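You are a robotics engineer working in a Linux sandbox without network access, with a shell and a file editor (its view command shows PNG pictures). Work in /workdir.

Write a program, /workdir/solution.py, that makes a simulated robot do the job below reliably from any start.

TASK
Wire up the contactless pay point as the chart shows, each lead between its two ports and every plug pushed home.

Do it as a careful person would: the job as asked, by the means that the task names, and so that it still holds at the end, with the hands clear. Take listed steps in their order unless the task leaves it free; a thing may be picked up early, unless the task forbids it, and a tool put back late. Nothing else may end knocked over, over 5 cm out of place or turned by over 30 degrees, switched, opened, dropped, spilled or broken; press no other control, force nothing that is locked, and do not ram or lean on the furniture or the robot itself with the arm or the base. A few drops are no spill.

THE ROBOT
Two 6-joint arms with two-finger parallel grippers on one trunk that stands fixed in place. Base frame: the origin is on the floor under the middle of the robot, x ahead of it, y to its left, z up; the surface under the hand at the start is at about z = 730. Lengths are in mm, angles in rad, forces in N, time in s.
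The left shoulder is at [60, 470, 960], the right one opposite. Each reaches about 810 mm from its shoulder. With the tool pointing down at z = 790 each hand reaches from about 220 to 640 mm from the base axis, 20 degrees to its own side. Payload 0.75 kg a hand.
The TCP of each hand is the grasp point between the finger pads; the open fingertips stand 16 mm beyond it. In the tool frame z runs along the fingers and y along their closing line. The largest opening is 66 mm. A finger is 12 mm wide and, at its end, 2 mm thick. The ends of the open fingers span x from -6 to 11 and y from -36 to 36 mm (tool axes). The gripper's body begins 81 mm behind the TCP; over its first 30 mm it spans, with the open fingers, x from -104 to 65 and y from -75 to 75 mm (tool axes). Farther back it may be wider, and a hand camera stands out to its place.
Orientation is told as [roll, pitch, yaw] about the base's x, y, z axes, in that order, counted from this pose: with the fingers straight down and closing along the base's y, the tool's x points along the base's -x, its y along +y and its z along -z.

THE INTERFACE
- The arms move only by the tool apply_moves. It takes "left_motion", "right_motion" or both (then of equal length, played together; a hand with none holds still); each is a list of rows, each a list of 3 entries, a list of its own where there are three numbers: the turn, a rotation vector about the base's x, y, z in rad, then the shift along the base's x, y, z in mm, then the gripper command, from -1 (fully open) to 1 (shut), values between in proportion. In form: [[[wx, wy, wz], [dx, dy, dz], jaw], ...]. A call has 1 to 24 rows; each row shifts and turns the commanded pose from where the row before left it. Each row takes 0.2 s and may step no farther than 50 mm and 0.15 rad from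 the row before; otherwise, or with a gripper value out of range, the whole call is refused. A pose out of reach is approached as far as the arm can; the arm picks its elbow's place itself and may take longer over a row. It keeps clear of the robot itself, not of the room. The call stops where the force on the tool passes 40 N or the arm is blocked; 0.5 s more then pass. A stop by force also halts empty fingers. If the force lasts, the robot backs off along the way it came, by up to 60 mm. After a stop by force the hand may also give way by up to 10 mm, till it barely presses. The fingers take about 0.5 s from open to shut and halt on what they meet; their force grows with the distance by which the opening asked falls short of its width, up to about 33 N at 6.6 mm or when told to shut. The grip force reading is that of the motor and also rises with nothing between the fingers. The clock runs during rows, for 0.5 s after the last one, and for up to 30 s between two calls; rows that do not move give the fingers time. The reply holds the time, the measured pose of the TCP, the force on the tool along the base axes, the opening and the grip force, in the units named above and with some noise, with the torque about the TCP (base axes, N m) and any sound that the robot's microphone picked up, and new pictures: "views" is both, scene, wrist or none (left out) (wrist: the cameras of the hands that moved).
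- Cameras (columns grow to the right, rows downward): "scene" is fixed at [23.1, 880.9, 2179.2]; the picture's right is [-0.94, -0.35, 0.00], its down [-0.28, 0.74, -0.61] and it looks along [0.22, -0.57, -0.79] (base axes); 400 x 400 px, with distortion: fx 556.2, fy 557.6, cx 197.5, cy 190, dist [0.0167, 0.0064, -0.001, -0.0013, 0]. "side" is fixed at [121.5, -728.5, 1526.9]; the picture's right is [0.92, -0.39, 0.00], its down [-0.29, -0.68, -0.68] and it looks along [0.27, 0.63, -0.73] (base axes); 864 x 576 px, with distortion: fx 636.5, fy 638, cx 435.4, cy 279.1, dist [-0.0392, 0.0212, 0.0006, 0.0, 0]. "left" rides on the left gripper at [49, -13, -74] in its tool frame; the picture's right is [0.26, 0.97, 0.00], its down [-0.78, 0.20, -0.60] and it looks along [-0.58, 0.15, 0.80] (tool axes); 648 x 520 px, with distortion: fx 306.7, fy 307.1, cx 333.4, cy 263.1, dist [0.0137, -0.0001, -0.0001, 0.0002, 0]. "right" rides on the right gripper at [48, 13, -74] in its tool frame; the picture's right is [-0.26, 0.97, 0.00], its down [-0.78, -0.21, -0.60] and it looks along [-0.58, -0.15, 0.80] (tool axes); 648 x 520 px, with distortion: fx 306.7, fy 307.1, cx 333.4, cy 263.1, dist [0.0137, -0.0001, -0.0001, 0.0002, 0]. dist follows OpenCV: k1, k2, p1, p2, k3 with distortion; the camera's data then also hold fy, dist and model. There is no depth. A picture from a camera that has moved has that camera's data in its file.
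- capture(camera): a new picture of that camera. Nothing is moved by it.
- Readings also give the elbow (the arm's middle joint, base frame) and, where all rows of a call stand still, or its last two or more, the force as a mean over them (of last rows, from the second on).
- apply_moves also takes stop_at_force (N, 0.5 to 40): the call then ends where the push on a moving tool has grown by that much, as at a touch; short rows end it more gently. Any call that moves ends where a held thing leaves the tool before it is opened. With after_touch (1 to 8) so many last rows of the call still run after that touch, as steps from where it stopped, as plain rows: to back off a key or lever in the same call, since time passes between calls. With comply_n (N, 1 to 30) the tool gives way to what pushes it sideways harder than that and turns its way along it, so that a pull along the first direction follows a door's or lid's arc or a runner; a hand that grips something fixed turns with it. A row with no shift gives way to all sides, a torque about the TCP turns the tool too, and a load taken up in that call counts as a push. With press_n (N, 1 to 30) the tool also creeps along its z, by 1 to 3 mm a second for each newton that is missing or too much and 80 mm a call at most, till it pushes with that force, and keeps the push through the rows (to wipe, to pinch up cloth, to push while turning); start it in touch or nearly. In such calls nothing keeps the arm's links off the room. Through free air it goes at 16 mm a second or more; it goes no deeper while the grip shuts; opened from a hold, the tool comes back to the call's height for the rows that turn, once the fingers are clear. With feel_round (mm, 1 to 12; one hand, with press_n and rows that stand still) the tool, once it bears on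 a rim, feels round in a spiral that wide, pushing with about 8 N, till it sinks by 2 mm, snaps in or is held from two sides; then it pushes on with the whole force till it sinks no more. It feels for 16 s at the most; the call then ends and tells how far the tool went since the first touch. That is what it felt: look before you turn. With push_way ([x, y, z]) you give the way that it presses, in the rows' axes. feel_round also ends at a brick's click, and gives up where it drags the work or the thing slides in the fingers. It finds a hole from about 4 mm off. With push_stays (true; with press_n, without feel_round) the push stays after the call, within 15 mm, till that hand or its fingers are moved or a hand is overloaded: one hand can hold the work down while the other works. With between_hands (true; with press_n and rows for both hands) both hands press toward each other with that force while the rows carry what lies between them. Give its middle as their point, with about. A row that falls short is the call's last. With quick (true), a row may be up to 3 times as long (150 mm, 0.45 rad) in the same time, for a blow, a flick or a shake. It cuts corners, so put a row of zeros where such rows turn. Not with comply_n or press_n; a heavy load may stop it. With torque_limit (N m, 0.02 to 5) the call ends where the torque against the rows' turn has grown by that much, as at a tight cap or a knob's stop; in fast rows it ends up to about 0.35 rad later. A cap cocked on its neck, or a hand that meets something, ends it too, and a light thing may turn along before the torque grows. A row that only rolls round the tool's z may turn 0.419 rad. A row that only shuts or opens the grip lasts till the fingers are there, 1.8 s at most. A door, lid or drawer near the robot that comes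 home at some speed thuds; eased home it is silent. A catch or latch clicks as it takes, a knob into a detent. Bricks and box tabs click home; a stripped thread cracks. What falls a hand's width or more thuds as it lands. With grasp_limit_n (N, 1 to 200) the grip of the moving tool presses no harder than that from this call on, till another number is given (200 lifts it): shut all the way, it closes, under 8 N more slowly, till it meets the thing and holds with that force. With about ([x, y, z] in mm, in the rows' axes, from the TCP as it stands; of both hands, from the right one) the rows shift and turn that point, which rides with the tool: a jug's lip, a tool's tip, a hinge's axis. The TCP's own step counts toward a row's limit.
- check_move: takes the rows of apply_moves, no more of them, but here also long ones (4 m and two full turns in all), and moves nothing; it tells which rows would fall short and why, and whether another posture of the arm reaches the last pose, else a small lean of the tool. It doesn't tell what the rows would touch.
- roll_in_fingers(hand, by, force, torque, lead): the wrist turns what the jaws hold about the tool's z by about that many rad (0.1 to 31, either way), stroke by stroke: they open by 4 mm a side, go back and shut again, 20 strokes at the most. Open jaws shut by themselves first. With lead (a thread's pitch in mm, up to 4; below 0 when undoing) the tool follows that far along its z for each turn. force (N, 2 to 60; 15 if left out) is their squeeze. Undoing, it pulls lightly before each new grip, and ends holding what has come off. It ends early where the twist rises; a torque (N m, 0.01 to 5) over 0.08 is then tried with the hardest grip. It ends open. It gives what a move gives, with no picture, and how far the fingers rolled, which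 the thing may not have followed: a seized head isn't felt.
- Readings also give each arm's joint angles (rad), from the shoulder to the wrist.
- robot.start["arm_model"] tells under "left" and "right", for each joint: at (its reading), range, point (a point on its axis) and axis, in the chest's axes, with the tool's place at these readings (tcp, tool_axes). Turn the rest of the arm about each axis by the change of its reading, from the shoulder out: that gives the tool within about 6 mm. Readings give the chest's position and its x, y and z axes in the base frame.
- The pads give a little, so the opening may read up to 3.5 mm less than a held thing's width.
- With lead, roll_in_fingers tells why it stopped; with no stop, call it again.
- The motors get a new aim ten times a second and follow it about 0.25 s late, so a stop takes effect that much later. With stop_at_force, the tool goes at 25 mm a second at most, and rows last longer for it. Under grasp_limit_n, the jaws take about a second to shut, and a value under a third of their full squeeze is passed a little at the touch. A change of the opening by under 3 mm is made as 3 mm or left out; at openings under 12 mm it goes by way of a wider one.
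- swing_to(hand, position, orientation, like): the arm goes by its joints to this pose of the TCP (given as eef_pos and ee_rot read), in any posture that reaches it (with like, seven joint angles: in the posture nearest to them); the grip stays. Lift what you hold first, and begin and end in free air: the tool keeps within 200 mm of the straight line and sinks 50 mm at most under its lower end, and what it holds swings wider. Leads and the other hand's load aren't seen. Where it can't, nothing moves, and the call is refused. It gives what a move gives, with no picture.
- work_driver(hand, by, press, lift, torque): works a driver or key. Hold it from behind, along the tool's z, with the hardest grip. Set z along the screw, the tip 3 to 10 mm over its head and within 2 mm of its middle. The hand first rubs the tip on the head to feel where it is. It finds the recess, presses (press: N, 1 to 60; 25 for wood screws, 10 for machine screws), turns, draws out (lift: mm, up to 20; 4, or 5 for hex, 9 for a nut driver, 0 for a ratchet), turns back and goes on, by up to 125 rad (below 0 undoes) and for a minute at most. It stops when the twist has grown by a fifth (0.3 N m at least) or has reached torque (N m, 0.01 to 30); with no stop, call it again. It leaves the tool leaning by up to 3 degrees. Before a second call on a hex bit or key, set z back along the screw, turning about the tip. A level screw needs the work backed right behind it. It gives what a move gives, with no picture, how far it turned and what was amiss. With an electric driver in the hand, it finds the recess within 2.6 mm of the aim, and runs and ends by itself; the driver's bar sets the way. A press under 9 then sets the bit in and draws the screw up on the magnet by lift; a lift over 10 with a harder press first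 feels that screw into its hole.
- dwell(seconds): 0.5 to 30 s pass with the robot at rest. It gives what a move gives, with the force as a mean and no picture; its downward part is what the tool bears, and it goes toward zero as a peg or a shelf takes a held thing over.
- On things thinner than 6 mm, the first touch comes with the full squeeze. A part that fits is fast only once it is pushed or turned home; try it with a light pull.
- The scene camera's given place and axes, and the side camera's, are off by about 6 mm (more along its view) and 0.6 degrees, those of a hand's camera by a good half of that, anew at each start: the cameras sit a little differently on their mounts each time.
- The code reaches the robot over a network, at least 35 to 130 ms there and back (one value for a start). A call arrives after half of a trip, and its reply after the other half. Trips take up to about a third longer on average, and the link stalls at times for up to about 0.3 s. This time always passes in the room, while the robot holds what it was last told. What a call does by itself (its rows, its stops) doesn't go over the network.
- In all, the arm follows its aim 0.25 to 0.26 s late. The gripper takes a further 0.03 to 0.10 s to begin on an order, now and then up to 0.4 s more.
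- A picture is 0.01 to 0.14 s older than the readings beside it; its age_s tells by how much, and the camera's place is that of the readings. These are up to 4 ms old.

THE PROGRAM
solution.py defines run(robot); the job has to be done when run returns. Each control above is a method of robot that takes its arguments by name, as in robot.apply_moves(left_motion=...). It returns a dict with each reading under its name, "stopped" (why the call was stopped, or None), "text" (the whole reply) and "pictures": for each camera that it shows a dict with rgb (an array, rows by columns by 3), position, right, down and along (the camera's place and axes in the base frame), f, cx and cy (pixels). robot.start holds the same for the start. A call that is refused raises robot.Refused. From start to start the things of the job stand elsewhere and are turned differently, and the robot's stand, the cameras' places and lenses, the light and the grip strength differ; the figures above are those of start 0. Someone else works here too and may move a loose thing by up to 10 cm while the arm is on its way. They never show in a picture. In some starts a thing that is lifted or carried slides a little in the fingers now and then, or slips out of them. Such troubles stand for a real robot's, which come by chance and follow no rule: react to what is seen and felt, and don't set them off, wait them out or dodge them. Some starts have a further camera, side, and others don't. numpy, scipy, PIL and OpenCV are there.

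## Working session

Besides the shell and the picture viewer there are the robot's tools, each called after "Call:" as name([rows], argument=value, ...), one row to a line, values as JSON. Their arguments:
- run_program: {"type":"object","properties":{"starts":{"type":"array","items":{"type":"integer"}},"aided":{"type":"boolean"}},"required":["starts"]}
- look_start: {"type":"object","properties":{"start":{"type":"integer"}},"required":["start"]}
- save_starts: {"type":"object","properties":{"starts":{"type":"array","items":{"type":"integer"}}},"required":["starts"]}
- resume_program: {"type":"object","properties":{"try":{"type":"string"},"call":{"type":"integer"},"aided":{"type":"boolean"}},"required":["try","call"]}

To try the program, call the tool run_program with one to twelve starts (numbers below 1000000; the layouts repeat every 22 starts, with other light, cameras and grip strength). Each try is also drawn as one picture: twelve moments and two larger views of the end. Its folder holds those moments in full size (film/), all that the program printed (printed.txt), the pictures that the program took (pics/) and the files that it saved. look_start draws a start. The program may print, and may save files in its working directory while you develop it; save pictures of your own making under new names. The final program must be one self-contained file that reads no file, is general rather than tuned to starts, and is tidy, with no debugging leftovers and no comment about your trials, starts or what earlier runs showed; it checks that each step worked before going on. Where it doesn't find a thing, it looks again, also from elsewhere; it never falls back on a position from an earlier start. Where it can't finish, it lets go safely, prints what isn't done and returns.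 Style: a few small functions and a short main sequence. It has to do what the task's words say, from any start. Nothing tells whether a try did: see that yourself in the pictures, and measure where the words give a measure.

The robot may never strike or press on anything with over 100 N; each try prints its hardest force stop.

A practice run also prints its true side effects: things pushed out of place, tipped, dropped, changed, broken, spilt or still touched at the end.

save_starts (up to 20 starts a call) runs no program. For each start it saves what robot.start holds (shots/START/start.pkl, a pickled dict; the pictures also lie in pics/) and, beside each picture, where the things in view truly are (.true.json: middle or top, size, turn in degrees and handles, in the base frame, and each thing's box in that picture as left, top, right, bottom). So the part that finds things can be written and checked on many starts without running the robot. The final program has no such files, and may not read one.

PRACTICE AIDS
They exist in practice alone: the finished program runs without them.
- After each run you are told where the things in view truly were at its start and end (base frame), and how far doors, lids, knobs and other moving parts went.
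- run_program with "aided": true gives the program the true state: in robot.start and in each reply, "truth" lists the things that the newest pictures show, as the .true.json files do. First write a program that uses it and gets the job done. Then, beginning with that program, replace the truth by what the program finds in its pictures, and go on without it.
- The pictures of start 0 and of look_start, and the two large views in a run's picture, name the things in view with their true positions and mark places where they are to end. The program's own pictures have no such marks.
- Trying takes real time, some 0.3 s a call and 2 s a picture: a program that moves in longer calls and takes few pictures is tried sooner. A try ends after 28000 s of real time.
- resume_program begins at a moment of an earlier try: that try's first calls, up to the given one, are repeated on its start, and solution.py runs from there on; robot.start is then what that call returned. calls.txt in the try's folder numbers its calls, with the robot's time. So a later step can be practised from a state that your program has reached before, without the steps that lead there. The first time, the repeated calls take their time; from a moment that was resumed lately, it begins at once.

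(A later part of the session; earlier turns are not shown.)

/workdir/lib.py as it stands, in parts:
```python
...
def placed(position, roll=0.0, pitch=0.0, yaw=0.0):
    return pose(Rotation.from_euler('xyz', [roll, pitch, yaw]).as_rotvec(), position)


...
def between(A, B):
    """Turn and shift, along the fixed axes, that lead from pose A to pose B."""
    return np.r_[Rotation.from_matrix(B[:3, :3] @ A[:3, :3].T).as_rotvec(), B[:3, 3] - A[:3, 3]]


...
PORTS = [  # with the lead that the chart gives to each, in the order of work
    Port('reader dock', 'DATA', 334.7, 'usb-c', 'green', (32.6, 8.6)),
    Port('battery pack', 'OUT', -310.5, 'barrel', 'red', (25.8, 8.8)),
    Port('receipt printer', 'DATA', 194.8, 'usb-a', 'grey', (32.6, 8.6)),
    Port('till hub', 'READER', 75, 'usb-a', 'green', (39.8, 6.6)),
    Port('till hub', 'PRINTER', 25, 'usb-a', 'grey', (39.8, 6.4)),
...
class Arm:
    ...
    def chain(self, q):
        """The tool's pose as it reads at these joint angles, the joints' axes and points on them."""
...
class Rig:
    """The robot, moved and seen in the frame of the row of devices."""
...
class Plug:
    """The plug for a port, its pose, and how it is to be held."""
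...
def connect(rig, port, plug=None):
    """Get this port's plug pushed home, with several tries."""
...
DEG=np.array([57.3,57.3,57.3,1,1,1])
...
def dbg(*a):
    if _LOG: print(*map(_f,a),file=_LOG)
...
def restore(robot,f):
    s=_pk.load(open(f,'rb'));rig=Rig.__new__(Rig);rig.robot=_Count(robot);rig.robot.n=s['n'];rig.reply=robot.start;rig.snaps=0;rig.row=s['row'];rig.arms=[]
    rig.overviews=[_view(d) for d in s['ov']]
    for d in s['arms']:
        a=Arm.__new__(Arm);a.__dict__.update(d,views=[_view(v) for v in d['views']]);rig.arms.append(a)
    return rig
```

Call:
run_program(starts=[64,65,66,67,68,69,70,71,73,78])

```text
start 64: the program ran to its end; ended at 531 s after 401 calls; force stops 1, the hardest at 40 N; side effects: none; picture: runs/021_start64/film.png
truly, at the start (base frame, mm): green lead middle [326.0, 210.0, 732.0]; green plug middle [428.0, 290.0, 734.0], turned -79.0 degrees; green plug middle [452.0, 176.0, 735.0], turned -79.0 degrees; grey lead middle [312.0, 73.0, 732.0]; grey plug middle [443.0, 73.0, 735.0], turned -116.0 degrees; grey plug middle [391.0, -31.0, 735.0], turned -116.0 degrees; yellow lead middle [312.0, -102.0, 733.0]; yellow plug middle [444.0, -104.0, 736.0], turned -117.0 degrees; yellow plug middle [392.0, -207.0, 736.0], turned -117.0 degrees; red lead middle [307.0, -366.0, 733.0]; red plug middle [426.0, -312.0, 736.0], turned -92.0 degrees; red plug middle [421.0, -428.0, 736.0], turned -92.0 degrees; column middle [405.0, -585.0, 743.0], turned -90.0 degrees; bell foot middle [490.0, -625.0, 738.0], turned -90.0 degrees; sea disc middle [400.0, -665.0, 736.0], turned -90.0 degrees
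truly, at the end (base frame, mm): green lead middle [423.0, 99.0, 749.0]; green plug middle [523.0, 229.0, 766.0], turned -87.0 degrees; green plug middle [524.0, -30.0, 766.0], turned -90.0 degrees; grey lead middle [412.0, 7.0, 746.0]; grey plug middle [524.0, 90.0, 766.0], turned -90.0 degrees; grey plug middle [524.0, -80.0, 766.0], turned -90.0 degrees; yellow lead middle [411.0, -212.0, 746.0]; yellow plug middle [526.0, -130.0, 766.0], turned -89.0 degrees; yellow plug middle [527.0, -290.0, 766.0], turned -90.0 degrees; red lead middle [419.0, -298.0, 749.0]; red plug middle [525.0, -180.0, 766.0], turned -90.0 degrees; red plug middle [525.0, -415.0, 766.0], turned -90.0 degrees; column middle [405.0, -585.0, 743.0], turned -90.0 degrees; bell foot middle [490.0, -625.0, 738.0], turned -90.0 degrees; sea disc middle [400.0, -665.0, 736.0], turned -90.0 degrees

start 65: the program ran to its end; ended at 608 s after 458 calls; force stops 1, the hardest at 40 N; side effects: none; picture: runs/021_start65/film.png
truly, at the start (base frame, mm): green lead middle [251.0, 224.0, 732.0]; green plug middle [356.0, 300.0, 734.0], turned -81.0 degrees; green plug middle [376.0, 186.0, 735.0], turned -81.0 degrees; grey lead middle [341.0, 47.0, 732.0]; grey plug middle [436.0, 137.0, 735.0], turned -73.0 degrees; grey plug middle [469.0, 26.0, 735.0], turned -73.0 degrees; yellow lead middle [333.0, -90.0, 733.0]; yellow plug middle [460.0, -53.0, 736.0], turned -100.0 degrees; yellow plug middle [441.0, -167.0, 736.0], turned -100.0 degrees; red lead middle [373.0, -355.0, 733.0]; red plug middle [494.0, -304.0, 736.0], turned -93.0 degrees; red plug middle [487.0, -419.0, 736.0], turned -93.0 degrees
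truly, at the end (base frame, mm): green lead middle [423.0, 150.0, 750.0]; green plug middle [523.0, 280.0, 766.0], turned -89.0 degrees; green plug middle [524.0, 20.0, 766.0], turned -90.0 degrees; grey lead middle [412.0, 56.0, 745.0]; grey plug middle [524.0, 140.0, 766.0], turned -90.0 degrees; grey plug middle [524.0, -29.0, 765.0], turned -91.0 degrees; yellow lead middle [412.0, -162.0, 747.0]; yellow plug middle [526.0, -80.0, 766.0], turned -89.0 degrees; yellow plug middle [527.0, -240.0, 766.0], turned -90.0 degrees; red lead middle [419.0, -248.0, 748.0]; red plug middle [525.0, -130.0, 766.0], turned -90.0 degrees; red plug middle [525.0, -365.0, 765.0], turned -90.0 degrees; column middle [405.0, -535.0, 743.0], turned -90.0 degrees; bell foot middle [490.0, -575.0, 738.0], turned -90.0 degrees; sea disc middle [400.0, -615.0, 736.0], turned -90.0 degrees; boat hull middle [310.0, -672.0, 743.0], turned -90.0 degrees

start 66: the program ran to its end; ended at 607 s after 449 calls; force stops 0; side effects: none; picture: runs/021_start66/film.png
truly, at the start (base frame, mm): green lead middle [362.0, 215.0, 732.0]; green plug middle [491.0, 208.0, 734.0], turned -120.0 degrees; green plug middle [435.0, 107.0, 735.0], turned -120.0 degrees; grey lead middle [316.0, 12.0, 732.0]; grey plug middle [445.0, 28.0, 735.0], turned -109.0 degrees; grey plug middle [408.0, -81.0, 735.0], turned -109.0 degrees; yellow lead middle [324.0, -211.0, 733.0]; yellow plug middle [428.0, -131.0, 736.0], turned -79.0 degrees; yellow plug middle [451.0, -244.0, 736.0], turned -79.0 degrees; red lead middle [317.0, -386.0, 733.0]; red plug middle [444.0, -354.0, 736.0], turned -102.0 degrees; red plug middle [419.0, -468.0, 736.0], turned -102.0 degrees
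truly, at the end (base frame, mm): green lead middle [423.0, 103.0, 749.0]; green plug middle [523.0, 230.0, 766.0], turned -89.0 degrees; green plug middle [524.0, -29.0, 766.0], turned -91.0 degrees; grey lead middle [412.0, 11.0, 747.0]; grey plug middle [524.0, 90.0, 766.0], turned -90.0 degrees; grey plug middle [524.0, -80.0, 766.0], turned -89.0 degrees; yellow lead middle [412.0, -214.0, 746.0]; yellow plug middle [526.0, -130.0, 766.0], turned -88.0 degrees; yellow plug middle [526.0, -290.0, 766.0], turned -89.0 degrees; red lead middle [419.0, -299.0, 748.0]; red plug middle [525.0, -180.0, 766.0], turned -89.0 degrees; red plug middle [525.0, -415.0, 766.0], turned -90.0 degrees; column middle [405.0, -585.0, 743.0], turned -90.0 degrees; bell foot middle [490.0, -625.0, 738.0], turned -90.0 degrees; sea disc middle [400.0, -665.0, 736.0], turned -90.0 degrees

start 67: the program ran to its end; ended at 511 s after 385 calls; force stops 2, the hardest at 40 N; side effects: none; picture: runs/021_start67/film.png
truly, at the start (base frame, mm): green lead middle [311.0, 129.0, 732.0]; green plug middle [424.0, 191.0, 734.0], turned -88.0 degrees; green plug middle [429.0, 75.0, 735.0], turned -88.0 degrees; grey lead middle [257.0, -81.0, 732.0]; grey plug middle [357.0, 3.0, 735.0], turned -76.0 degrees; grey plug middle [384.0, -109.0, 735.0], turned -76.0 degrees; yellow lead middle [350.0, -120.0, 734.0]; yellow plug middle [482.0, -116.0, 736.0], turned -115.0 degrees; yellow plug middle [434.0, -222.0, 736.0], turned -115.0 degrees; red lead middle [325.0, -403.0, 733.0]; red plug middle [388.0, -288.0, 736.0], turned -55.0 degrees; red plug middle [455.0, -384.0, 736.0], turned -55.0 degrees
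truly, at the end (base frame, mm): green lead middle [425.0, 150.0, 747.0]; green plug middle [523.0, 280.0, 766.0], turned -90.0 degrees; green plug middle [524.0, 20.0, 766.0], turned -90.0 degrees; grey lead middle [421.0, 27.0, 747.0]; grey plug middle [524.0, 140.0, 766.0], turned -90.0 degrees; grey plug middle [524.0, -30.0, 766.0], turned -89.0 degrees; yellow lead middle [416.0, -145.0, 745.0]; yellow plug middle [526.0, -80.0, 766.0], turned -89.0 degrees; yellow plug middle [526.0, -240.0, 766.0], turned -91.0 degrees; red lead middle [420.0, -248.0, 747.0]; red plug middle [525.0, -130.0, 766.0], turned -90.0 degrees; red plug middle [525.0, -365.0, 766.0], turned -90.0 degrees; column middle [405.0, -535.0, 743.0], turned -90.0 degrees; bell foot middle [490.0, -575.0, 738.0], turned -90.0 degrees; sea disc middle [400.0, -615.0, 736.0], turned -90.0 degrees; boat hull middle [310.0, -672.0, 743.0], turned -90.0 degrees

start 68: the program ran to its end; ended at 556 s after 417 calls; force stops 1, the hardest at 40 N; side effects: none; picture: runs/021_start68/film.png
truly, at the start (base frame, mm): green lead middle [313.0, 405.0, 732.0]; green plug middle [438.0, 435.0, 734.0], turned -103.0 degrees; green plug middle [413.0, 322.0, 735.0], turned -103.0 degrees; grey lead middle [285.0, -7.0, 733.0]; grey plug middle [384.0, 78.0, 735.0], turned -76.0 degrees; grey plug middle [412.0, -34.0, 735.0], turned -76.0 degrees; yellow lead middle [361.0, -36.0, 733.0]; yellow plug middle [484.0, 12.0, 736.0], turned -95.0 degrees; yellow plug middle [474.0, -104.0, 736.0], turned -95.0 degrees; red lead middle [329.0, -266.0, 733.0]; red plug middle [445.0, -208.0, 736.0], turned -90.0 degrees; red plug middle [446.0, -324.0, 736.0], turned -90.0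 degrees
truly, at the end (base frame, mm): green lead middle [423.0, 250.0, 750.0]; green plug middle [523.0, 380.0, 766.0], turned -89.0 degrees; green plug middle [524.0, 120.0, 766.0], turned -91.0 degrees; grey lead middle [412.0, 157.0, 748.0]; grey plug middle [524.0, 240.0, 766.0], turned -90.0 degrees; grey plug middle [524.0, 70.0, 767.0], turned -91.0 degrees; yellow lead middle [411.0, -63.0, 748.0]; yellow plug middle [526.0, 20.0, 766.0], turned -90.0 degrees; yellow plug middle [526.0, -140.0, 766.0], turned -90.0 degrees; red lead middle [419.0, -149.0, 748.0]; red plug middle [525.0, -30.0, 766.0], turned -89.0 degrees; red plug middle [525.0, -265.0, 766.0], turned -90.0 degrees; column middle [405.0, -435.0, 743.0], turned -90.0 degrees; sea disc middle [400.0, -515.0, 736.0], turned -90.0 degrees; bell foot middle [490.0, -475.0, 738.0], turned -90.0 degrees; boat hull middle [310.0, -572.0, 743.0], turned -90.0 degrees

start 69: the program ran to its end; ended at 537 s after 411 calls; force stops 1, the hardest at 40 N; side effects: none; picture: runs/021_start69/film.png
truly, at the start (base frame, mm): green lead middle [365.0, 186.0, 732.0]; green plug middle [462.0, 271.0, 734.0], turned -75.0 degrees; green plug middle [492.0, 159.0, 735.0], turned -75.0 degrees; grey lead middle [325.0, 25.0, 732.0]; grey plug middle [455.0, 44.0, 735.0], turned -108.0 degrees; grey plug middle [418.0, -66.0, 735.0], turned -108.0 degrees; yellow lead middle [318.0, -204.0, 733.0]; yellow plug middle [442.0, -158.0, 736.0], turned -96.0 degrees; yellow plug middle [430.0, -273.0, 736.0], turned -96.0 degrees; red lead middle [289.0, -384.0, 733.0]; red plug middle [405.0, -325.0, 736.0], turned -89.0 degrees; red plug middle [406.0, -441.0, 736.0],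 turned -89.0 degrees; column middle [405.0, -585.0, 743.0], turned -90.0 degrees; bell foot middle [490.0, -625.0, 738.0], turned -90.0 degrees
truly, at the end (base frame, mm): green lead middle [423.0, 101.0, 750.0]; green plug middle [523.0, 230.0, 766.0], turned -89.0 degrees; green plug middle [524.0, -30.0, 766.0], turned -90.0 degrees; grey lead middle [412.0, 11.0, 746.0]; grey plug middle [524.0, 90.0, 766.0], turned -90.0 degrees; grey plug middle [524.0, -80.0, 766.0], turned -90.0 degrees; yellow lead middle [412.0, -212.0, 746.0]; yellow plug middle [526.0, -130.0, 766.0], turned -90.0 degrees; yellow plug middle [526.0, -290.0, 766.0], turned -90.0 degrees; red lead middle [419.0, -298.0, 748.0]; red plug middle [525.0, -180.0, 766.0], turned -90.0 degrees; red plug middle [525.0, -415.0, 766.0], turned -90.0 degrees; column middle [405.0, -585.0, 743.0], turned -90.0 degrees; bell foot middle [490.0, -625.0, 738.0], turned -90.0 degrees; sea disc middle [400.0, -665.0, 736.0], turned -90.0 degrees

start 70: the program ran to its end; ended at 591 s after 425 calls; force stops 0; side effects: none; picture: runs/021_start70/film.png
truly, at the start (base frame, mm): green lead middle [266.0, 55.0, 732.0]; green plug middle [352.0, 153.0, 734.0], turned -68.0 degrees; green plug middle [395.0, 45.0, 735.0], turned -68.0 degrees; grey lead middle [306.0, 8.0, 734.0]; grey plug middle [405.0, 93.0, 735.0], turned -76.0 degrees; grey plug middle [433.0, -19.0, 735.0], turned -75.0 degrees; yellow lead middle [299.0, -138.0, 733.0]; yellow plug middle [429.0, -120.0, 736.0], turned -108.0 degrees; yellow plug middle [394.0, -230.0, 736.0], turned -108.0 degrees; red lead middle [276.0, -265.0, 734.0]; red plug middle [370.0, -178.0, 736.0], turned -76.0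 degrees; red plug middle [411.0, -301.0, 736.0], turned -83.0 degrees; column middle [405.0, -585.0, 743.0], turned -90.0 degrees
truly, at the end (base frame, mm): green lead middle [423.0, 100.0, 746.0]; green plug middle [523.0, 229.0, 766.0], turned -87.0 degrees; green plug middle [524.0, -30.0, 766.0], turned -90.0 degrees; grey lead middle [412.0, 5.0, 747.0]; grey plug middle [524.0, 90.0, 766.0], turned -90.0 degrees; grey plug middle [524.0, -80.0, 766.0], turned -90.0 degrees; yellow lead middle [412.0, -211.0, 746.0]; yellow plug middle [526.0, -130.0, 766.0], turned -90.0 degrees; yellow plug middle [526.0, -290.0, 766.0], turned -90.0 degrees; red lead middle [419.0, -298.0, 748.0]; red plug middle [525.0, -180.0, 766.0], turned -89.0 degrees; red plug middle [525.0, -415.0, 766.0], turned -90.0 degrees; column middle [405.0, -585.0, 743.0], turned -90.0 degrees; bell foot middle [490.0, -625.0, 738.0], turned -90.0 degrees; sea disc middle [400.0, -665.0, 736.0], turned -90.0 degrees

start 71: the program ran to its end; ended at 492 s after 372 calls; force stops 0; side effects: none; picture: runs/021_start71/film.png
truly, at the start (base frame, mm): green lead middle [290.0, 242.0, 732.0]; green plug middle [344.0, 360.0, 734.0], turned -52.0 degrees; green plug middle [417.0, 269.0, 735.0], turned -51.0 degrees; grey lead middle [265.0, 98.0, 732.0]; grey plug middle [387.0, 156.0, 735.0], turned -89.0 degrees; grey plug middle [377.0, 42.0, 735.0], turned -93.0 degrees; yellow lead middle [269.0, -46.0, 733.0]; yellow plug middle [396.0, -8.0, 736.0], turned -99.0 degrees; yellow plug middle [377.0, -122.0, 736.0], turned -99.0 degrees; red lead middle [263.0, -341.0, 733.0]; red plug middle [354.0, -247.0, 736.0], turned -70.0 degrees; red plug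 middle [393.0, -356.0, 736.0], turned -70.0 degrees; column middle [355.0, -485.0, 743.0], turned -90.0 degrees
truly, at the end (base frame, mm): green lead middle [373.0, 200.0, 751.0]; green plug middle [473.0, 330.0, 766.0], turned -90.0 degrees; green plug middle [474.0, 71.0, 766.0], turned -92.0 degrees; grey lead middle [362.0, 111.0, 746.0]; grey plug middle [474.0, 190.0, 766.0], turned -90.0 degrees; grey plug middle [474.0, 20.0, 766.0], turned -91.0 degrees; yellow lead middle [362.0, -113.0, 746.0]; yellow plug middle [476.0, -30.0, 766.0], turned -89.0 degrees; yellow plug middle [476.0, -190.0, 766.0], turned -90.0 degrees; red lead middle [369.0, -198.0, 748.0]; red plug middle [475.0, -80.0, 766.0], turned -90.0 degrees; red plug middle [475.0, -315.0, 766.0], turned -90.0 degrees; column middle [355.0, -485.0, 743.0], turned -90.0 degrees; bell foot middle [440.0, -525.0, 738.0], turned -90.0 degrees; sea disc middle [350.0, -565.0, 736.0], turned -90.0 degrees; boat hull middle [260.0, -622.0, 743.0], turned -90.0 degrees

start 73: the program ran to its end; ended at 2958 s after 2400 calls; force stops 4, the hardest at 54 N; side effects: none; picture: runs/021_start73/film.png
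truly, at the start (base frame, mm): green lead middle [299.0, 365.0, 732.0]; green plug middle [416.0, 420.0, 734.0], turned -92.0 degrees; green plug middle [414.0, 304.0, 735.0], turned -92.0 degrees; grey lead middle [295.0, -19.0, 732.0]; grey plug middle [375.0, 87.0, 735.0], turned -62.0 degrees; grey plug middle [424.0, -18.0, 735.0], turned -67.0 degrees; yellow lead middle [294.0, -33.0, 734.0]; yellow plug middle [403.0, 40.0, 736.0], turned -81.0 degrees; yellow plug middle [421.0, -75.0, 736.0], turned -83.0 degrees; red lead middle [304.0, -317.0, 733.0]; red plug middle [371.0, -205.0, 736.0], turned -57.0 degrees; red plug middle [434.0, -303.0, 736.0], turned -57.0 degrees; wiring chart middle [742.0, 40.0, 903.0], turned -92.0 degrees
truly, at the end (base frame, mm): green lead middle [373.0, 250.0, 750.0]; green plug middle [473.0, 380.0, 766.0], turned -90.0 degrees; green plug middle [474.0, 120.0, 766.0], turned -91.0 degrees; grey lead middle [362.0, 160.0, 748.0]; grey plug middle [474.0, 240.0, 766.0], turned -90.0 degrees; grey plug middle [474.0, 70.0, 767.0], turned -90.0 degrees; yellow lead middle [361.0, -61.0, 746.0]; yellow plug middle [476.0, 20.0, 766.0], turned -90.0 degrees; yellow plug middle [476.0, -140.0, 766.0], turned -90.0 degrees; red lead middle [317.0, -271.0, 739.0]; red plug middle [370.0, -203.0, 736.0], turned -79.0 degrees; red plug middle [475.0, -265.0, 766.0], turned -90.0 degrees
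not done: the red lead is not home in battery pack OUT
not done: the yellow lead is not home in router LAN
not done: the red lead is not home in till hub POWER

start 78: the program ran to its end; ended at 579 s after 420 calls; force stops 0; side effects: none; picture: runs/021_start78/film.png
truly, at the start (base frame, mm): green lead middle [363.0, 155.0, 732.0]; green plug middle [492.0, 139.0, 734.0], turned -124.0 degrees; green plug middle [428.0, 42.0, 735.0], turned -124.0 degrees; grey lead middle [348.0, -143.0, 734.0]; grey plug middle [444.0, -57.0, 735.0], turned -75.0 degrees; grey plug middle [477.0, -168.0, 735.0], turned -78.0 degrees; yellow lead middle [354.0, -158.0, 733.0]; yellow plug middle [474.0, -103.0, 736.0], turned -92.0 degrees; yellow plug middle [471.0, -219.0, 736.0], turned -92.0 degrees; red lead middle [349.0, -435.0, 733.0]; red plug middle [459.0, -366.0, 736.0], turned -84.0 degrees; red plug middle [471.0, -481.0, 736.0], turned -84.0 degrees
truly, at the end (base frame, mm): green lead middle [425.0, 101.0, 747.0]; green plug middle [523.0, 230.0, 766.0], turned -90.0 degrees; green plug middle [524.0, -30.0, 767.0], turned -88.0 degrees; grey lead middle [412.0, 7.0, 746.0]; grey plug middle [524.0, 90.0, 766.0], turned -90.0 degrees; grey plug middle [524.0, -80.0, 766.0], turned -91.0 degrees; yellow lead middle [411.0, -214.0, 746.0]; yellow plug middle [526.0, -130.0, 766.0], turned -88.0 degrees; yellow plug middle [526.0, -290.0, 766.0], turned -88.0 degrees; red lead middle [419.0, -299.0, 748.0]; red plug middle [525.0, -415.0, 766.0], turned -89.0 degrees; column middle [405.0, -585.0, 743.0], turned -90.0 degrees; bell foot middle [490.0, -625.0, 738.0], turned -90.0 degrees; sea disc middle [400.0, -665.0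, 736.0], turned -90.0 degrees
```

```bash
cd /workdir && python summ.py 021 b | cut -c1-1800
```

```text
## 021_start64  537.5 -96.0 726.8] END 531.40 71.58 252 
p0@40 -110,395,11,l,0.26:001 |q0.99 up-0.3 !covered 0.03 >home F19[6.6 1.9 -0.2] S0.95/0.2
p1@76 -118,-324,-3,r,0.2:008 |q0.99 up-1.2 >home F27[11.3 -0.4 -1.2] S0.82/-0.4
p2@115 -96,178,-26,l,0.47:015 |q1.00 up-0.4 >home F23[9.5 1.5 -0.6] S1.00/-0.3
p4@154 -148,74,-24,r,0.54:022 -148,74,-27,r,0.47:023 |q0.91 up-0.5 >home F23[8.8 0.5 -0.1] S0.86/-0.7
p3@200 -87,281,10,l,0.33,relay:030 |q1.00 up-0.5 !covered 0.03 put down [-138.0 72.0 5.0] -138,72,0,r,0.66:034 -136,73,-44,r,0.54:035 |q0.91 up-0.9 !slid 0.72 0.85 >home F20[8.4 0.1 -0.1] S0.81/0.2
p5@264 -149,-101,-27,r,0.33:042 |q0.83 up-0.0 >home F23[13.5 0.3 -0.5] S0.97/-0.4
p6@301 -96,3,-27,r,0.4:049 -94,-3,19,r,0.4:050 |q0.78 up-0.4 !slid 0.64 0.80 >home F27[13.9 -0.7 0.2]STOP S0.92/0.7
p7@340 -114,-207,-2,r,0.26:057 |q0.93 up-0.8 >home F23[11.0 -0.2 -0.7] S0.95/-0.0
check S0.95/-0.9 S0.87/-0.6 S1.00/-0.6 S0.93/0.5 S0.82/-0.7 S0.91/-0.6 S0.95/0.8 S0.95/-0.0
## 021_start65  537.7 -57.6 731.0] END 608.00 67.02 258 
p0@40 -182,356,10,l,0.4:001 |q0.94 up-0.2 !covered 0.03 >miss F12[0.7 -0.3 -0.8] >home F27[6.5 0.6 -0.4] S0.98/-0.1
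p1@93 -53,-365,-4,r,0.26:010 |q0.96 up-1.1 >home F24[10.4 -0.7 -0.5] S0.98/-1.0
p2@130 -103,192,17,l,0.4:017 |q1.00 up0.5 >home F23[8.5 0.1 -0.2] S1.00/-0.5
p4@169 -69,80,14,r,0.66:024 -69,81,15,r,0.66:025 |q0.86 up0.7 >home F24[9.2 -1.1 -1.3] S0.79/-1.1
p3@209 -163,241,9,l,0.66:032 -155,234,-26,l,0.66:033 |q0.87 up0.0 >jamm F32[7.5 -0.7 1.1]STOP !slid 0.42 0.75 >home F19[9.3 -0.6 -0.3] S0.98/0.8
p5@268 -101,-112,-10,r,0.33:042 |q0.88 up-0.2 !slid 0.62 0.86 put down [-106.0 -72.0 6.5] -106,-72,0,r,0.33:047 |q0.79 up-0.5 >home F27[13.7 -0.9 -0.4] S0.98/-0.2
p6@336 -81,3,-9,r,0.54:054 -80,0,15,r,0.54:055 |q0.93 up-1.0 >miss F12[1.2 2.0 -1.0] >home F24[13.7 -1.1 -0.2] S0.95/0.5
p7@394 -46,-249,-3,r,0.33:064 |q0.99 up-0.2 >home F19[10.6 -1.3 -0.4] S1.00/-0.2
check S0.98/-0.2 S0.97/-1.2 S0.98/-0.8 S0.96/0.9 S0.80/-0.1 S0.98/-0.3 S1.00/0.6 S1.00/0.2
## 021_start66 0 539.4 -111.1 726.2] END 606.50 70.16 252 
p0@40 -47,312,-30,l,0.33:001 |q1.00 up-0.3 >home F19[7.6 -0.1 -1.8] S0.98/0.1
p1@77 -121,-363,-12,r,0.13:008 |q0.92 up-0.7 >miss F16[2.7 0.4 -0.0] >miss F12[0.0 0.8 -0.8] >home F24[8.6 0.5 1.5] S0.95/-0.3
p2@146 -94,133,-19,l,0.54:019 |q0.81 up0.2 >home F15[9.2 -0.2 -0.3] S0.93/0.3
p3@183 -104,212,-30,l,0.33,relay:026 |q0.97 up-0.5 put down [-162.0 80.0 5.0] -162,80,0,r,0.66:030 -160,82,-46,r,0.47:031 |q1.00 up0.4 >home F23[9.5 -1.2 -0.1] S0.74/-0.3
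p4@247 -132,23,-19,r,0.47:038 |q0.86 up0.2 !slid 0.42 0.59 !covered 0.02 put down [-90.0 48.0 5.0] -90,48,0,r,0.47:043 |q0.81 up-0.2 >home F23[8.7 -0.9 0.3] S0.61/-0.5
p5@312 -89,-139,11,r,0.26:050 |q0.96 up0.2 >home F24[12.9 -0.7 -0.5] S0.83/-0.3
p6@350 -113,-25,12,r,0.4:057 |q0.91 up-0.0 >home F28[13.5 -0.8 0.3] S0.75/-0.0
p7@389 -96,-249,-13,r,0.26:064 |q0.70 up-0.3 >home F20[10.1 -1.3 -0.6] S0.89/-0.1
check S0.91/-0.0 S0.95/-0.8 S1.00/-0.0 S0.98/0.2 S0.53/-0.5 S0.88/-0.1 S1.00/1.8 S0.98/0.2
## 021_start67 541.1 -50.3 728.5] END 510.60 67.29 254 
p0@40 -114,246,1,l,0.33:001 |q1.00 up-0.6 >home F15[6.6 0.5 -0.8] S1.00/0.1
p1@75 -85,-330,33,r,0.26:008 |q0.95 up-0.4 >home F19[10.6 0.0 -1.1] S0.89/-0.4
p2@113 -183,59,14,l,0.4:015 |q1.00 up0.9 >home F23[9.2 0.2 -0.0] S1.00/-0.1
p3@154 -110,130,3,l,0.66:022 -107,133,-30,l,0.66:023 |q0.89 up-0.3 >home F23[9.3 -0.6 -0.5]STOP S1.00/0.3
p4@193 -155,-54,14,r,0.66:030 -150,-53,-46,r,0.66:031 !unseen -150,-53,-44,r,0.66:032 |q0.67 up0.1 >home F19[9.1 0.4 -0.0] S0.81/-0.4
p5@239 -108,-166,-25,r,0.33:039 -106,-164,-42,r,0.33:040 |q1.00 up-0.2 >home F23[13.6 0.0 -0.6] S0.96/-0.0
p6@279 -59,-61,-25,r,0.54:047 -26,-32,-34,r,0.47:048 |q0.72 up0.1 >home F27[14.0 -0.6 -0.5]STOP S0.95/0.4
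p7@323 -151,-234,35,r,0.26:055 |q0.93 up-0.8 >home F24[10.7 0.2 -1.2] S1.00/-0.7
check S0.98/-0.1 S0.68/-0.4 S1.00/-0.0 S1.00/0.5 S0.84/0.1 S0.94/-0.6 S0.93/0.1 S1.00/-0.2
## 021_start68 535.1 48.7 727.8] END 555.50 64.06 248 
p0@40 -100,390,-13,l,0.2:001 |q0.99 up-0.5 >home F23[6.5 0.6 -0.6] S1.00/-0.0
p1@80 -94,-370,0,r,0.26:008 |q0.95 up-1.8 >home F23[10.8 -1.0 -0.7] S0.77/0.1
p2@118 -156,34,14,l,0.33:015 |q1.00 up0.5 >home F19[9.0 0.8 -0.5] S1.00/-0.2
p3@156 -126,277,-13,l,0.26:022 |q0.94 up-0.6 >miss F12[-0.1 -2.6 -3.1] >home F19[9.5 1.1 -1.4] S1.00/0.7
p4@209 -127,-79,13,l,0.54:031 -121,-64,-50,l,0.54:032 |q0.90 up-0.5 >home F23[9.7 1.2 -0.9] S0.84/0.6
p5@248 -67,-149,-4,r,0.4:039 |q0.87 up-1.2 >home F27[14.1 -0.6 -0.7]STOP S0.91/-0.5
p6@287 -57,-33,-4,l,0.66:046 |q0.95 up0.1 !slid 0.50 0.82 put down [-98.0 8.0 6.5] -98,8,0,l,0.66:051 -96,14,35,l,0.66:052 |q0.95 up-0.7 >home F23[13.9 0.7 -0.2] S0.97/1.3
p7@352 -94,-253,0,r,0.66:059 |q0.81 up-0.7 >home F24[11.5 -1.6 0.2] S0.75/0.3
check S1.00/-0.5 S0.87/-0.0 S0.97/0.2 S1.00/-0.1 S0.88/0.4 S0.94/-0.9 S0.96/0.7 S1.00/0.4
## 021_start69 536.1 -99.0 728.2] END 537.00 63.09 247 
p0@40 -76,376,14,l,0.33:001 |q1.00 up-0.3 >home F19[6.4 1.7 -0.8] S0.98/-0.1
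p1@76 -133,-336,1,r,0.13:008 |q0.99 up-0.8 >home F27[10.4 0.5 -0.7] S0.87/-0.6
p2@115 -84,149,-18,l,0.47:015 |q1.00 up-1.4 >home F23[9.3 2.4 0.2] S1.00/0.2
p3@159 -47,264,15,l,0.33,relay:022 |q1.00 up0.2 put down [-162.0 88.0 5.0] -162,88,0,r,0.66:026 -152,90,-46,r,0.47:027 !near 1.00 [0.6 0.5 -2.0 7.9 -1.0 0.7] |q1.00 up0.0 >home F27[10.1 -0.2 0.1]STOP S1.00/0.8
p4@222 -120,40,-19,r,0.54:034 |q1.00 up0.7 >miss F12[-0.4 1.6 -1.8] >home F19[9.5 0.6 0.7] S0.77/-0.8
p5@274 -110,-167,-5,r,0.26:043 |q1.00 up-0.8 >home F23[12.9 -0.1 -0.4] S0.97/-0.1
p6@312 -99,-52,-6,r,0.4:050 |q0.97 up-1.0 >home F23[13.5 -0.1 -0.7] S0.99/-0.1
p7@350 -135,-219,1,r,0.2:057 |q0.99 up-1.1 >home F23[10.8 0.1 -1.1] S1.00/-0.2
check S1.00/-0.3 S0.95/-0.8 S0.98/-0.4 S1.00/0.6 S0.82/0.3 S0.98/0.0 S1.00/-0.1 S1.00/-0.6
## 021_start70 542.0 -100.8 729.9] END 591.40 65.28 251 
p0@40 -187,259,22,l,0.33:001 |q0.99 up0.0 >miss F12[-0.0 -0.9 -0.8] >home F19[6.1 1.2 0.7] S0.98/-0.4
p1@91 -129,-196,7,r,0.26:010 |q0.93 up-0.3 >home F23[10.6 0.1 -0.3] S0.83/-0.9
p2@129 -135,198,14,l,0.47:017 |q1.00 up-1.0 >home F27[9.0 -0.3 0.5] S0.98/-0.1
p4@173 -106,86,14,r,0.54:024 |q0.99 up1.3 >home F24[8.6 0.7 0.2] S0.75/-0.8
p3@210 -144,151,22,r,0.66:031 -134,146,-41,l,0.33,relay:032 |q1.00 up0.0 put down [-146.0 72.0 5.0] -146,72,0,r,0.66:036 -144,73,-39,r,0.6:037 |q0.97 up-0.2 >home F19[9.9 0.3 -0.2] S1.00/0.4
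p5@284 -147,-124,-19,r,0.33:044 |q0.93 up0.4 >home F24[13.8 -0.3 -0.2] S0.85/-0.0
p6@322 -111,-14,-17,r,0.4:051 -108,-16,13,r,0.4:052 |q0.89 up0.1 >home F23[14.1 0.3 -0.5] S0.97/0.4
p7@361 -170,-73,14,r,0.33:059 -167,-88,75,r,0.33:060 |q0.82 up-0.1 >home F24[10.1 -0.4 -0.2] S0.98/-0.1
check S1.00/-2.7 S0.88/-0.7 S0.97/-0.6 S1.00/0.4 S0.90/-1.1 S0.90/-0.4 S0.90/0.1 S1.00/0.0
## 021_start71  488.0 0.4 728.7] END 491.50 59.88 251 
p0@40 -144,366,38,l,0.33:001 |q1.00 up-0.8 >home F19[6.4 1.1 -0.9] S1.00/0.0
p1@76 -97,-352,20,r,0.13:008 |q0.96 up-1.2 >home F23[10.0 -0.6 -1.0] S0.92/-0.6
p2@114 -102,161,0,l,0.33:015 |q0.81 up0.2 >home F23[9.1 1.3 -0.2] S0.98/-0.0
p3@152 -72,274,38,l,0.4:022 |q1.00 up-1.1 >home F19[9.5 1.1 -0.7] S0.95/0.7
p4@188 -113,47,-2,l,0.54:029 |q0.60 up-0.6 >home F24[9.6 0.5 -0.8] S0.82/-0.6
p5@231 -113,-118,-13,r,0.33:036 |q0.81 up-0.8 >home F23[13.2 -0.5 -0.8] S0.94/-0.4
p6@269 -96,-2,-9,r,0.54:043 -93,-5,18,r,0.54:044 |q0.85 up-0.9 >home F23[13.8 -0.5 -0.9] S0.85/-0.2
p7@310 -136,-241,20,r,0.26:051 |q0.96 up-0.7 >home F24[10.1 -0.3 -0.8] S0.98/-0.6
check S0.98/-0.1 S0.88/-0.9 S1.00/-0.5 S1.00/0.0 S0.84/-0.3 S0.95/-0.5 S1.00/2.4 S1.00/-0.2
## 021_start73 491.6 47.6 728.9] END 2957.90 355.54 262 not done: the red lead is not home in battery pack OUT not done: the yellow lead is not home in router LAN not done: the red lead is not home in till hub POWER 
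p0@40 -72,375,-1,l,0.2:001 |q0.99 up0.1 >home F19[6.1 0.1 -1.0] S0.98/-0.3
p1@76 -56,-348,33,r,0.26:008 |q0.91 up-0.5 !slid 0.62 0.77 >home F19[9.2 0.3 -0.0] S0.95/-1.0
p2@113 -114,42,28,l,0.33:015 |q1.00 up-0.1 >home F27[9.2 0.3 0.6] S1.00/-0.2
p3@153 -76,259,-2,l,0.2:022 |q1.00 up-0.4 >home F23[9.2 0.4 -0.6] S1.00/0.2
p4@191 -65,-62,24,r,0.4,relay:029 -63,-59,-21,l,0.47:030 |q1.00 up1.1 !slid 0.41 0.81 put down [-138.0 -56.0 5.0] -138,-56,0,l,0.4:035 -127,-56,-26,l,0.4:036 |q1.00 up0.6 !slid 0.35 0.78 put down [-90.0 -32.0 5.0] -90,-32,0,l,0.4:041 -84,-35,-17,l,0.4:042 |q0.99 up-0.5 >home F23[8.9 -0.1 -0.6] S1.00/-0.3
p5@296 -71,-119,7,r,0.33:049 |q0.93 up-0.3 >miss F12[0.2 1.6 -0.2] >home F19[13.6 -0.4 -0.8] S0.87/-0.4
p6@349 -88,-4,9,l,0.54:058 !unseen -45,42,0,l,0.54:059 -46,42,2,l,0.54:060 |q0.93 up-7.0 !slid 0.55 0.82 >jamm F28[23.2 0.1 8.7]STOP LOST S0.86/-11.9
p7@396 -119,-250,33,r,0.66:068 -119,-248,11,r,0.54:069 |q0.93 up574.2 OP0.00 -120,-248,11,r,0.54:072 !unseen
check S0.98/-0.1 S0.00/-1.0 S0.00/-1.0 S0.98/-0.4 S1.00/0.0 S0.92/-3.5 S0.00/-1.0 S0.00/-1.0 S0.89/-11.9 S0.00/-1.0 S0.00/-1.0
p1@604 reseat |q0.95 up0.7 !slid 0.34 0.71 >home F20[9.8 0.2 0.4]
p5@831 -9,-28,-4,l,0.73,relay:089 !unseen -22,-24,-3,r,0.66:090 !unseen -8,-28,-3,l,0.54,relay:091 !unseen -9,-28,-4,l,0.73,relay:092 !unseen -13,-27,-11,l,0.8,relay:093 -11,-26,-1,r,0.66:094 !unseen -7,-28,-2,r,0.66:095 !unseen -5,-28,-3,l,0.66,relay:096 !unseen -7,-28,-3,l,0.54,relay:097 !unseen -18,-25,-2,r,0.66:098 !unseen -7,-28,-3,l,0.54,relay:099 !unseen reseat |q0.89 up-0.6 !slid 0.75 0.91 put down [-114.0 0.0 6.5]
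p7@964
check S0.98/-0.1 S0.00/-1.0 S0.00/-1.0 S0.97/-0.3 S1.00/0.0 S0.91/-0.9 S0.00/-1.0 S0.00/-1.0 S0.00/-2.3 S0.00/-1.3 S0.00/-1.0 S0.00/-1.0
p1@1200
p5@1373 -107,3,33,r,0.47:116 !unseen -106,3,32,r,0.47:117 !unseen -107,3,33,r,0.47:118 !unseen -106,3,33,r,0.47:119 !unseen -106,3,33,r,0.47:120 !unseen -107,3,33,r,0.47:121 !unseen -107,3,33,r,0.47:122 !unseen -106,3,32,r,0.47:123 !unseen -107,3,33,r,0.47:124 !unseen -107,3,33,r,0.47:125 !unseen -106,3,33,r,0.47:126 !unseen -107,3,33,r,0.47:127 !unseen
p6@1448 -107,3,33,l,0.54:128 |q0.97 up-1.3 >home F24[13.2 -0.1 -0.8] S0.98/-0.0
p7@1495
check S0.98/-0.4 S0.00/-1.2 S0.00/-1.0 S1.00/-0.2 S1.00/-0.1 S0.92/-0.6 S0.00/-1.0 S0.00/-1.0 S0.97/0.0 S0.00/-2.2 S0.00/-2.0
p1@1738 -117,-247,11,r,0.26:146 |q0.90 up175.5 OP0.00 -118,-247,10,r,0.33:149 !unseen
p5@1965 -13,-27,-12,l,0.8,relay:150 -25,-23,-1,r,0.66:151 !unseen -20,-25,0,r,0.66:152 !unseen -20,-25,-1,r,0.66:153 !unseen -14,-27,-9,l,0.8,relay:154 -21,-22,-1,r,0.66:155 !unseen -20,-25,-1,r,0.66:156 !unseen
p7@2166
check S0.97/-0.3 S0.00/-1.0 S0.00/-1.0 S0.97/-0.4 S1.00/0.3 S0.91/-0.4 S0.00/-1.0 S0.00/-1.0 S0.95/-0.1 S0.00/-1.0 S0.00/-1.0
## 021_start78  534.3 -109.7 727.9] END 578.80 75.38 253 
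p0@40 -47,244,-34,l,0.33:001 |q0.97 up-0.6 >home F19[6.8 0.1 -0.7] S1.00/-0.2
p1@78 -69,-378,5,r,0.2:008 |q0.98 up-0.8 >home F23[10.1 -0.8 -1.1] S0.92/-2.3
p2@116 -95,48,16,r,0.33,relay:015 |q0.96 up1.0 put down [-170.0 136.0 5.0] -170,136,0,l,0.47:019 -163,138,26,l,0.47:020 |q0.98 up0.9 >home F23[8.3 -0.2 0.2] S1.00/-0.6
p3@179 -111,147,-34,l,0.33,relay:027 |q1.00 up0.2 put down [-154.0 80.0 5.0] -154,80,0,r,0.66:031 -149,82,-37,r,0.54:032 |q0.99 up-0.9 !short 15.40 >home F23[10.8 -2.2 -0.2] S0.93/3.3
p4@242 -95,48,16,r,0.47:039 -73,-46,-42,r,0.47:040 |q0.81 up1.0 >home F23[9.5 -1.8 -0.5] S0.70/-0.4
p5@282 -70,-114,-1,r,0.33:047 |q0.81 up-0.6 >home F24[13.1 -1.1 -0.7] S0.88/-0.1
p6@320 -67,1,-3,r,0.4:054 -66,0,15,r,0.4:055 |q0.83 up-0.7 >home F28[13.9 -1.9 -0.2] S0.92/0.3
p7@360 -80,-262,6,r,0.2:062 |q0.97 up-0.5 >home F19[10.8 -1.5 -1.6] S0.98/-0.1
check S1.00/-0.6 S0.95/-2.6 S1.00/-0.5 S0.79/1.0 S0.87/-0.3 S0.93/-0.5 S0.96/0.2 S1.00/0.0
```

```bash
cd /workdir && awk '/##### port 6 call 349/{f=1} f{print} /##### port 1 call 604/{exit}' runs/021_start73/dev.txt | cut -c1-210 | head -80; sed -n '396,425p' runs/021_start73/calls.txt | cut -c1-260
```

```text
##### port 6 call 349
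===== yellow till hub (-88, -4, 9) ('left', 0.54) 
  v058 hover
!unseen
===== yellow till hub (-45, 42, 0) ('left', 0.54) 
  v059 hover
===== yellow till hub (-46, 42, 2) ('left', 0.54) 
  v060 hover
down [0.6 0.0 0.8 -0.7 3.4 7.0] [-21.2 24.2 21.6]
grip yellow rj45 0.93 -0.18 -7.02 13.80 15
  v062 gripped
watch 0.55 0.82 [-0.1 1.4 0.2 0.3 -0.3 -0.6] [-0.1 -0.4 0.4 4.5 1.2 -3.4] 4
!slid 0.55 0.82
  v063 watched
watch 0.93 0.88 [0.1 -0.1 0.2 -0.0 0.1 0.0] [0.0 0.3 0.3 -0.3 0.1 0.3] 2
  v064 watched
watch 0.91 0.91 [-0.3 -0.1 0.0 -0.0 0.0 0.1] [-0.3 -0.2 0.1 -0.0 0.0 0.1] 3
  v065 watched
    -16 [-15.9 0.0 -0.6] [-0.2 -0.1 0.3] [-5.3 9.2 2.6] 2  
    -12 [-13.2 -1.6 0.5] [-0.2 -0.2 0.0] [-6.2 9.7 2.4] 3  
    -9 [-8.8 -0.2 -0.1] [-0.2 -0.1 0.0] [-6.2 9.8 1.7] 3  
    -6 [-6.2 -0.1 -0.8] [-0.2 -0.1 0.0] [-6.3 9.7 2.1] 2  
    -3.50 [-4.1 -0.3 -0.2] [-0.1 -0.1 -0.0] [-5.9 9.4 2.1] 3  
    -1.20 [-0.7 0.1 0.3] [-0.1 -0.2 0.1] [-6.5 9.5 2.0] 3  
    2.20 [2.5 0.5 0.1] [-0.2 -0.1 0.0] [-6.5 9.8 2.3] 2  
    F4 [3.6 1.4 -0.2] [0.1 0.2 -0.2] [-9.9 10.1 1.2] 16  
    F8 [5.4 1.7 0.4] [-0.0 0.0 -0.1] [-13.5 8.8 2.4] 33  
    F12 [5.7 1.5 0.4] [0.4 0.3 -0.7] [-19.2 12.0 2.5] 51  
    F16 [9.1 1.4 2.0] [0.1 -0.2 -0.5] [-19.8 7.1 1.8] 65  
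    F20 [10.7 0.9 2.5] [0.3 -0.2 -0.6] [-24.3 10.1 1.5] 71  
    F24 [15.5 0.5 3.6] [0.3 -0.5 -1.0] [-27.1 15.3 -0.2] 70  
    F28 [23.2 0.1 8.7] [-0.2 -0.9 -0.9] [-31.0 17.0 2.8] 0  stopped in row 3 (left hand): the held thing left the tool; the comman
    relax [23.2 0.1 8.7] [-0.2 -0.9 -0.9] [-31.0 17.0 2.8] 0  stopped in row 3 (left hand): the held thing left the tool; the comman
OUTCOME yellow till hub (0, 0) jammed 23.16
  v066 stuck
LOST
  v067 seated
seated yellow till hub 0.86 0.90 0.86 [0.1 -0.1 0.1 -11.9 -0.4 -0.4]
##### port 7 call 396
===== red till hub (-119, -250, 33) ('right', 0.66) 
  v068 hover
===== red till hub (-119, -248, 11) ('right', 0.54) 
  v069 hover
down [-137.5 -67.6 35.7 57.3 -150.1 637.2] [1.1 0.1 2.3]
grip red barrel 0.93 268.21 574.21 0.00 11.80
  v071 gripped
===== red till hub (-120, -248, 11) ('right', 0.54) 
  v072 hover
!unseen
===== check
  v073 seated
seated green reader dock 0.98 1.00 0.98 [-0.9 0.3 0.0 -0.1 -0.1 0.1]
  v074 seated
seated red battery pack 0.00 0.00 0.00 [0.0 0.0 0.0 -1.0 0.0 0.0]
  v075 seated
seated red battery pack 0.00 0.00 0.00 [0.0 0.0 0.0 -1.0 0.0 0.0]
  v076 seated
seated grey receipt printer 0.98 1.00 0.98 [-0.8 0.3 -0.0 -0.4 0.2 0.2]
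  v077 seated
seated green till hub 1.00 1.00 1.00 [0.5 0.6 -0.2 0.0 0.4 -0.2]
  v078 seated
seated grey till hub 0.92 0.98 0.92 [0.1 -0.7 3.9 -3.5 -1.8 -0.1]
  v079 seated
seated yellow router 0.00 0.00 0.00 [0.0 0.0 0.0 -1.0 0.0 0.0]
  v080 seated
seated yellow router 0.00 0.00 0.00 [0.0 0.0 0.0 -1.0 0.0 0.0]
  v081 seated
seated yellow till hub 0.89 0.89 0.89 [1.0 0.1 0.5 -11.9 -0.3 -0.5]
  v082 seated
seated red till hub 0.00 0.00 0.00 [0.0 0.0 0.0 -1.0 0.0 0.0]
  v083 seated
seated red till hub 0.00 0.00 0.00 [0.0 0.0 0.0 -1.0 0.0 0.0]
##### port 1 call 604
396 517.2 s capture
397 520.9 s apply_moves
398 523.5 s apply_moves
399 523.6 s capture
400 525.5 s apply_moves
401 525.6 s capture
402 528.0 s apply_moves
403 528.8 s apply_moves
404 529.6 s apply_moves
405 531.6 s apply_moves
406 532.7 s apply_moves
407 533.5 s apply_moves
408 534.2 s apply_moves
409 535.0 s apply_moves
410 535.8 s apply_moves
411 537.1 s apply_moves
412 537.2 s capture
413 538.2 s apply_moves
414 539.7 s apply_moves
415 540.9 s apply_moves
416 541.7 s apply_moves
417 545.0 s apply_moves
418 549.8 s apply_moves
419 550.6 s apply_moves
420 551.4 s apply_moves
421 552.1 s apply_moves
422 553.5 s apply_moves
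423 553.5 s capture
424 554.9 s apply_moves
425 556.7 s apply_moves
```

```bash
cd /workdir && python vv.py 021_start73 5 0.38 'v05[89]*' 'v06*' 'v07[0-5]*'
```

```text
(no output)
```

View /workdir/tmp/m1.png

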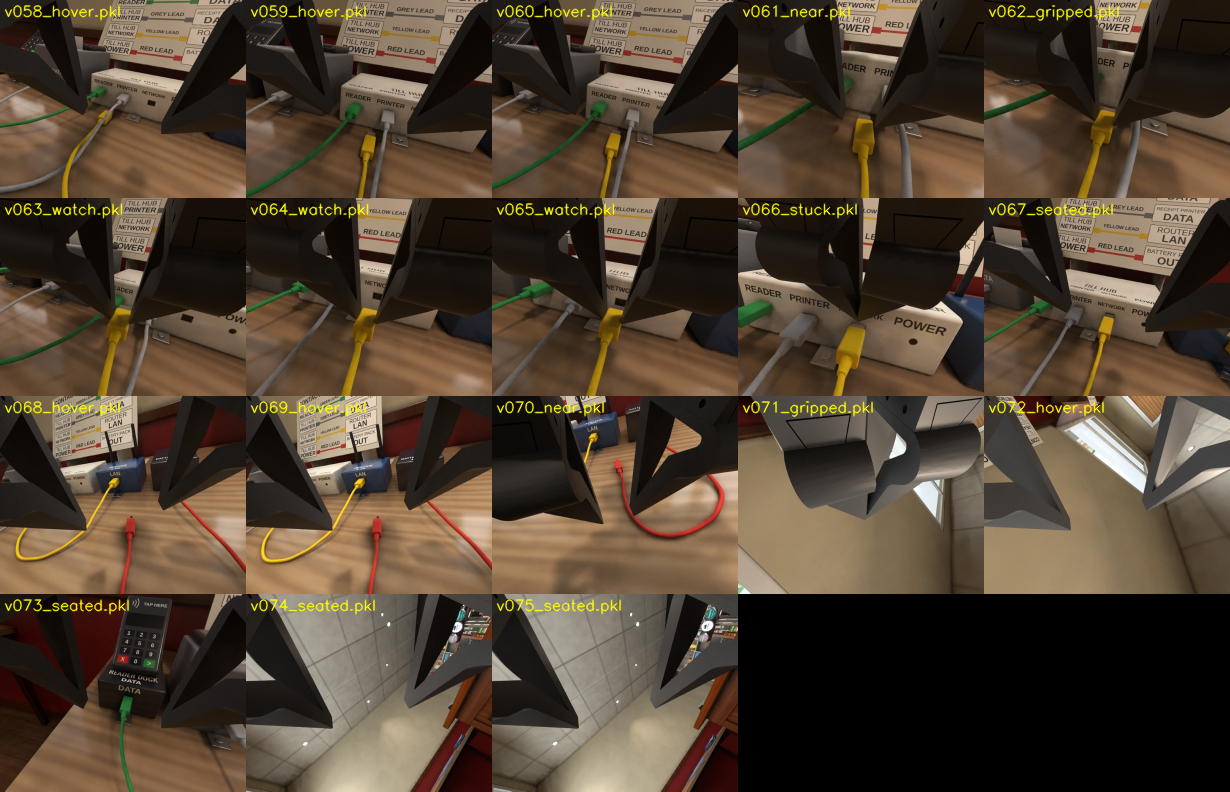

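```bash
cd /workdir && cp lib.py solution.py && cat >> solution.py <<'EOF'

def run(robot):
    rig=restore(robot,'/workdir/runs/021_start73/state7_396.pkl')
    old=Rig.command
    def command(self,arm,aim,*a,**k):
        r=old(self,arm,aim,*a,**k)
        dbg('cmd',self.robot.n,arm.side,'aim',np.round(aim,2).tolist(),'q',np.round(arm.q,2).tolist(),'gap',between(arm.chain(arm.q)[0],arm.chain(aim)[0])*DEG,arm.force,self.reply['stopped'],[l[:300] for l in self.reply['text'].splitlines() if not l.startswith(('left_','right_','chest','clock'))])
        if self.robot.n>420: raise SystemExit
        return r
    Rig.command=command
    dbg(np.round(rig.arms[1].limits,2).tolist())
    try: connect(rig,PORTS[7],Plug(PORTS[7],placed([-119,-250,5.9],yaw=.576)))
    except SystemExit: pass
EOF
```

```text
(no output)
```

Call:
resume_program(try="021_start73", call=396)

```text
start 73: the program ran to its end; ended at 555 s after 25 calls; force stops 2, the hardest at 49 N; side effects: pay red lead a is still touched; picture: runs/022_start73/film.png
truly, at the start (base frame, mm): green lead middle [299.0, 365.0, 732.0]; green plug middle [416.0, 420.0, 734.0], turned -92.0 degrees; green plug middle [414.0, 304.0, 735.0], turned -92.0 degrees; grey lead middle [295.0, -19.0, 732.0]; grey plug middle [375.0, 87.0, 735.0], turned -62.0 degrees; grey plug middle [424.0, -18.0, 735.0], turned -67.0 degrees; yellow lead middle [294.0, -33.0, 734.0]; yellow plug middle [403.0, 40.0, 736.0], turned -81.0 degrees; yellow plug middle [421.0, -75.0, 736.0], turned -83.0 degrees; red lead middle [304.0, -317.0, 733.0]; red plug middle [371.0, -205.0, 736.0], turned -57.0 degrees; red plug middle [434.0, -303.0, 736.0], turned -57.0 degrees; wiring chart middle [742.0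, 40.0, 903.0], turned -92.0 degrees
truly, at the end (base frame, mm): green lead middle [374.0, 249.0, 749.0]; green plug middle [473.0, 380.0, 766.0], turned -90.0 degrees; green plug middle [474.0, 120.0, 766.0], turned -91.0 degrees; grey lead middle [362.0, 149.0, 745.0]; grey plug middle [474.0, 240.0, 766.0], turned -90.0 degrees; grey plug middle [473.0, 68.0, 764.0], turned -85.0 degrees; yellow lead middle [358.0, -61.0, 744.0]; yellow plug middle [468.0, 20.0, 763.0], turned -90.0 degrees; yellow plug middle [476.0, -140.0, 766.0], turned -90.0 degrees; red lead middle [317.0, -271.0, 739.0]; red plug middle [370.0, -203.0, 736.0], turned -80.0 degrees; red plug middle [475.0, -265.0, 766.0], turned -90.0 degrees; column middle [355.0, -435.0, 743.0], turned -90.0 degrees; bell foot middle [440.0, -475.0, 738.0], turned -90.0 degrees; sea disc middle [350.0, -515.0, 736.0], turned -90.0 degrees; round tier middle [440.0, -580.0, 739.0], turned -90.0 degrees
```

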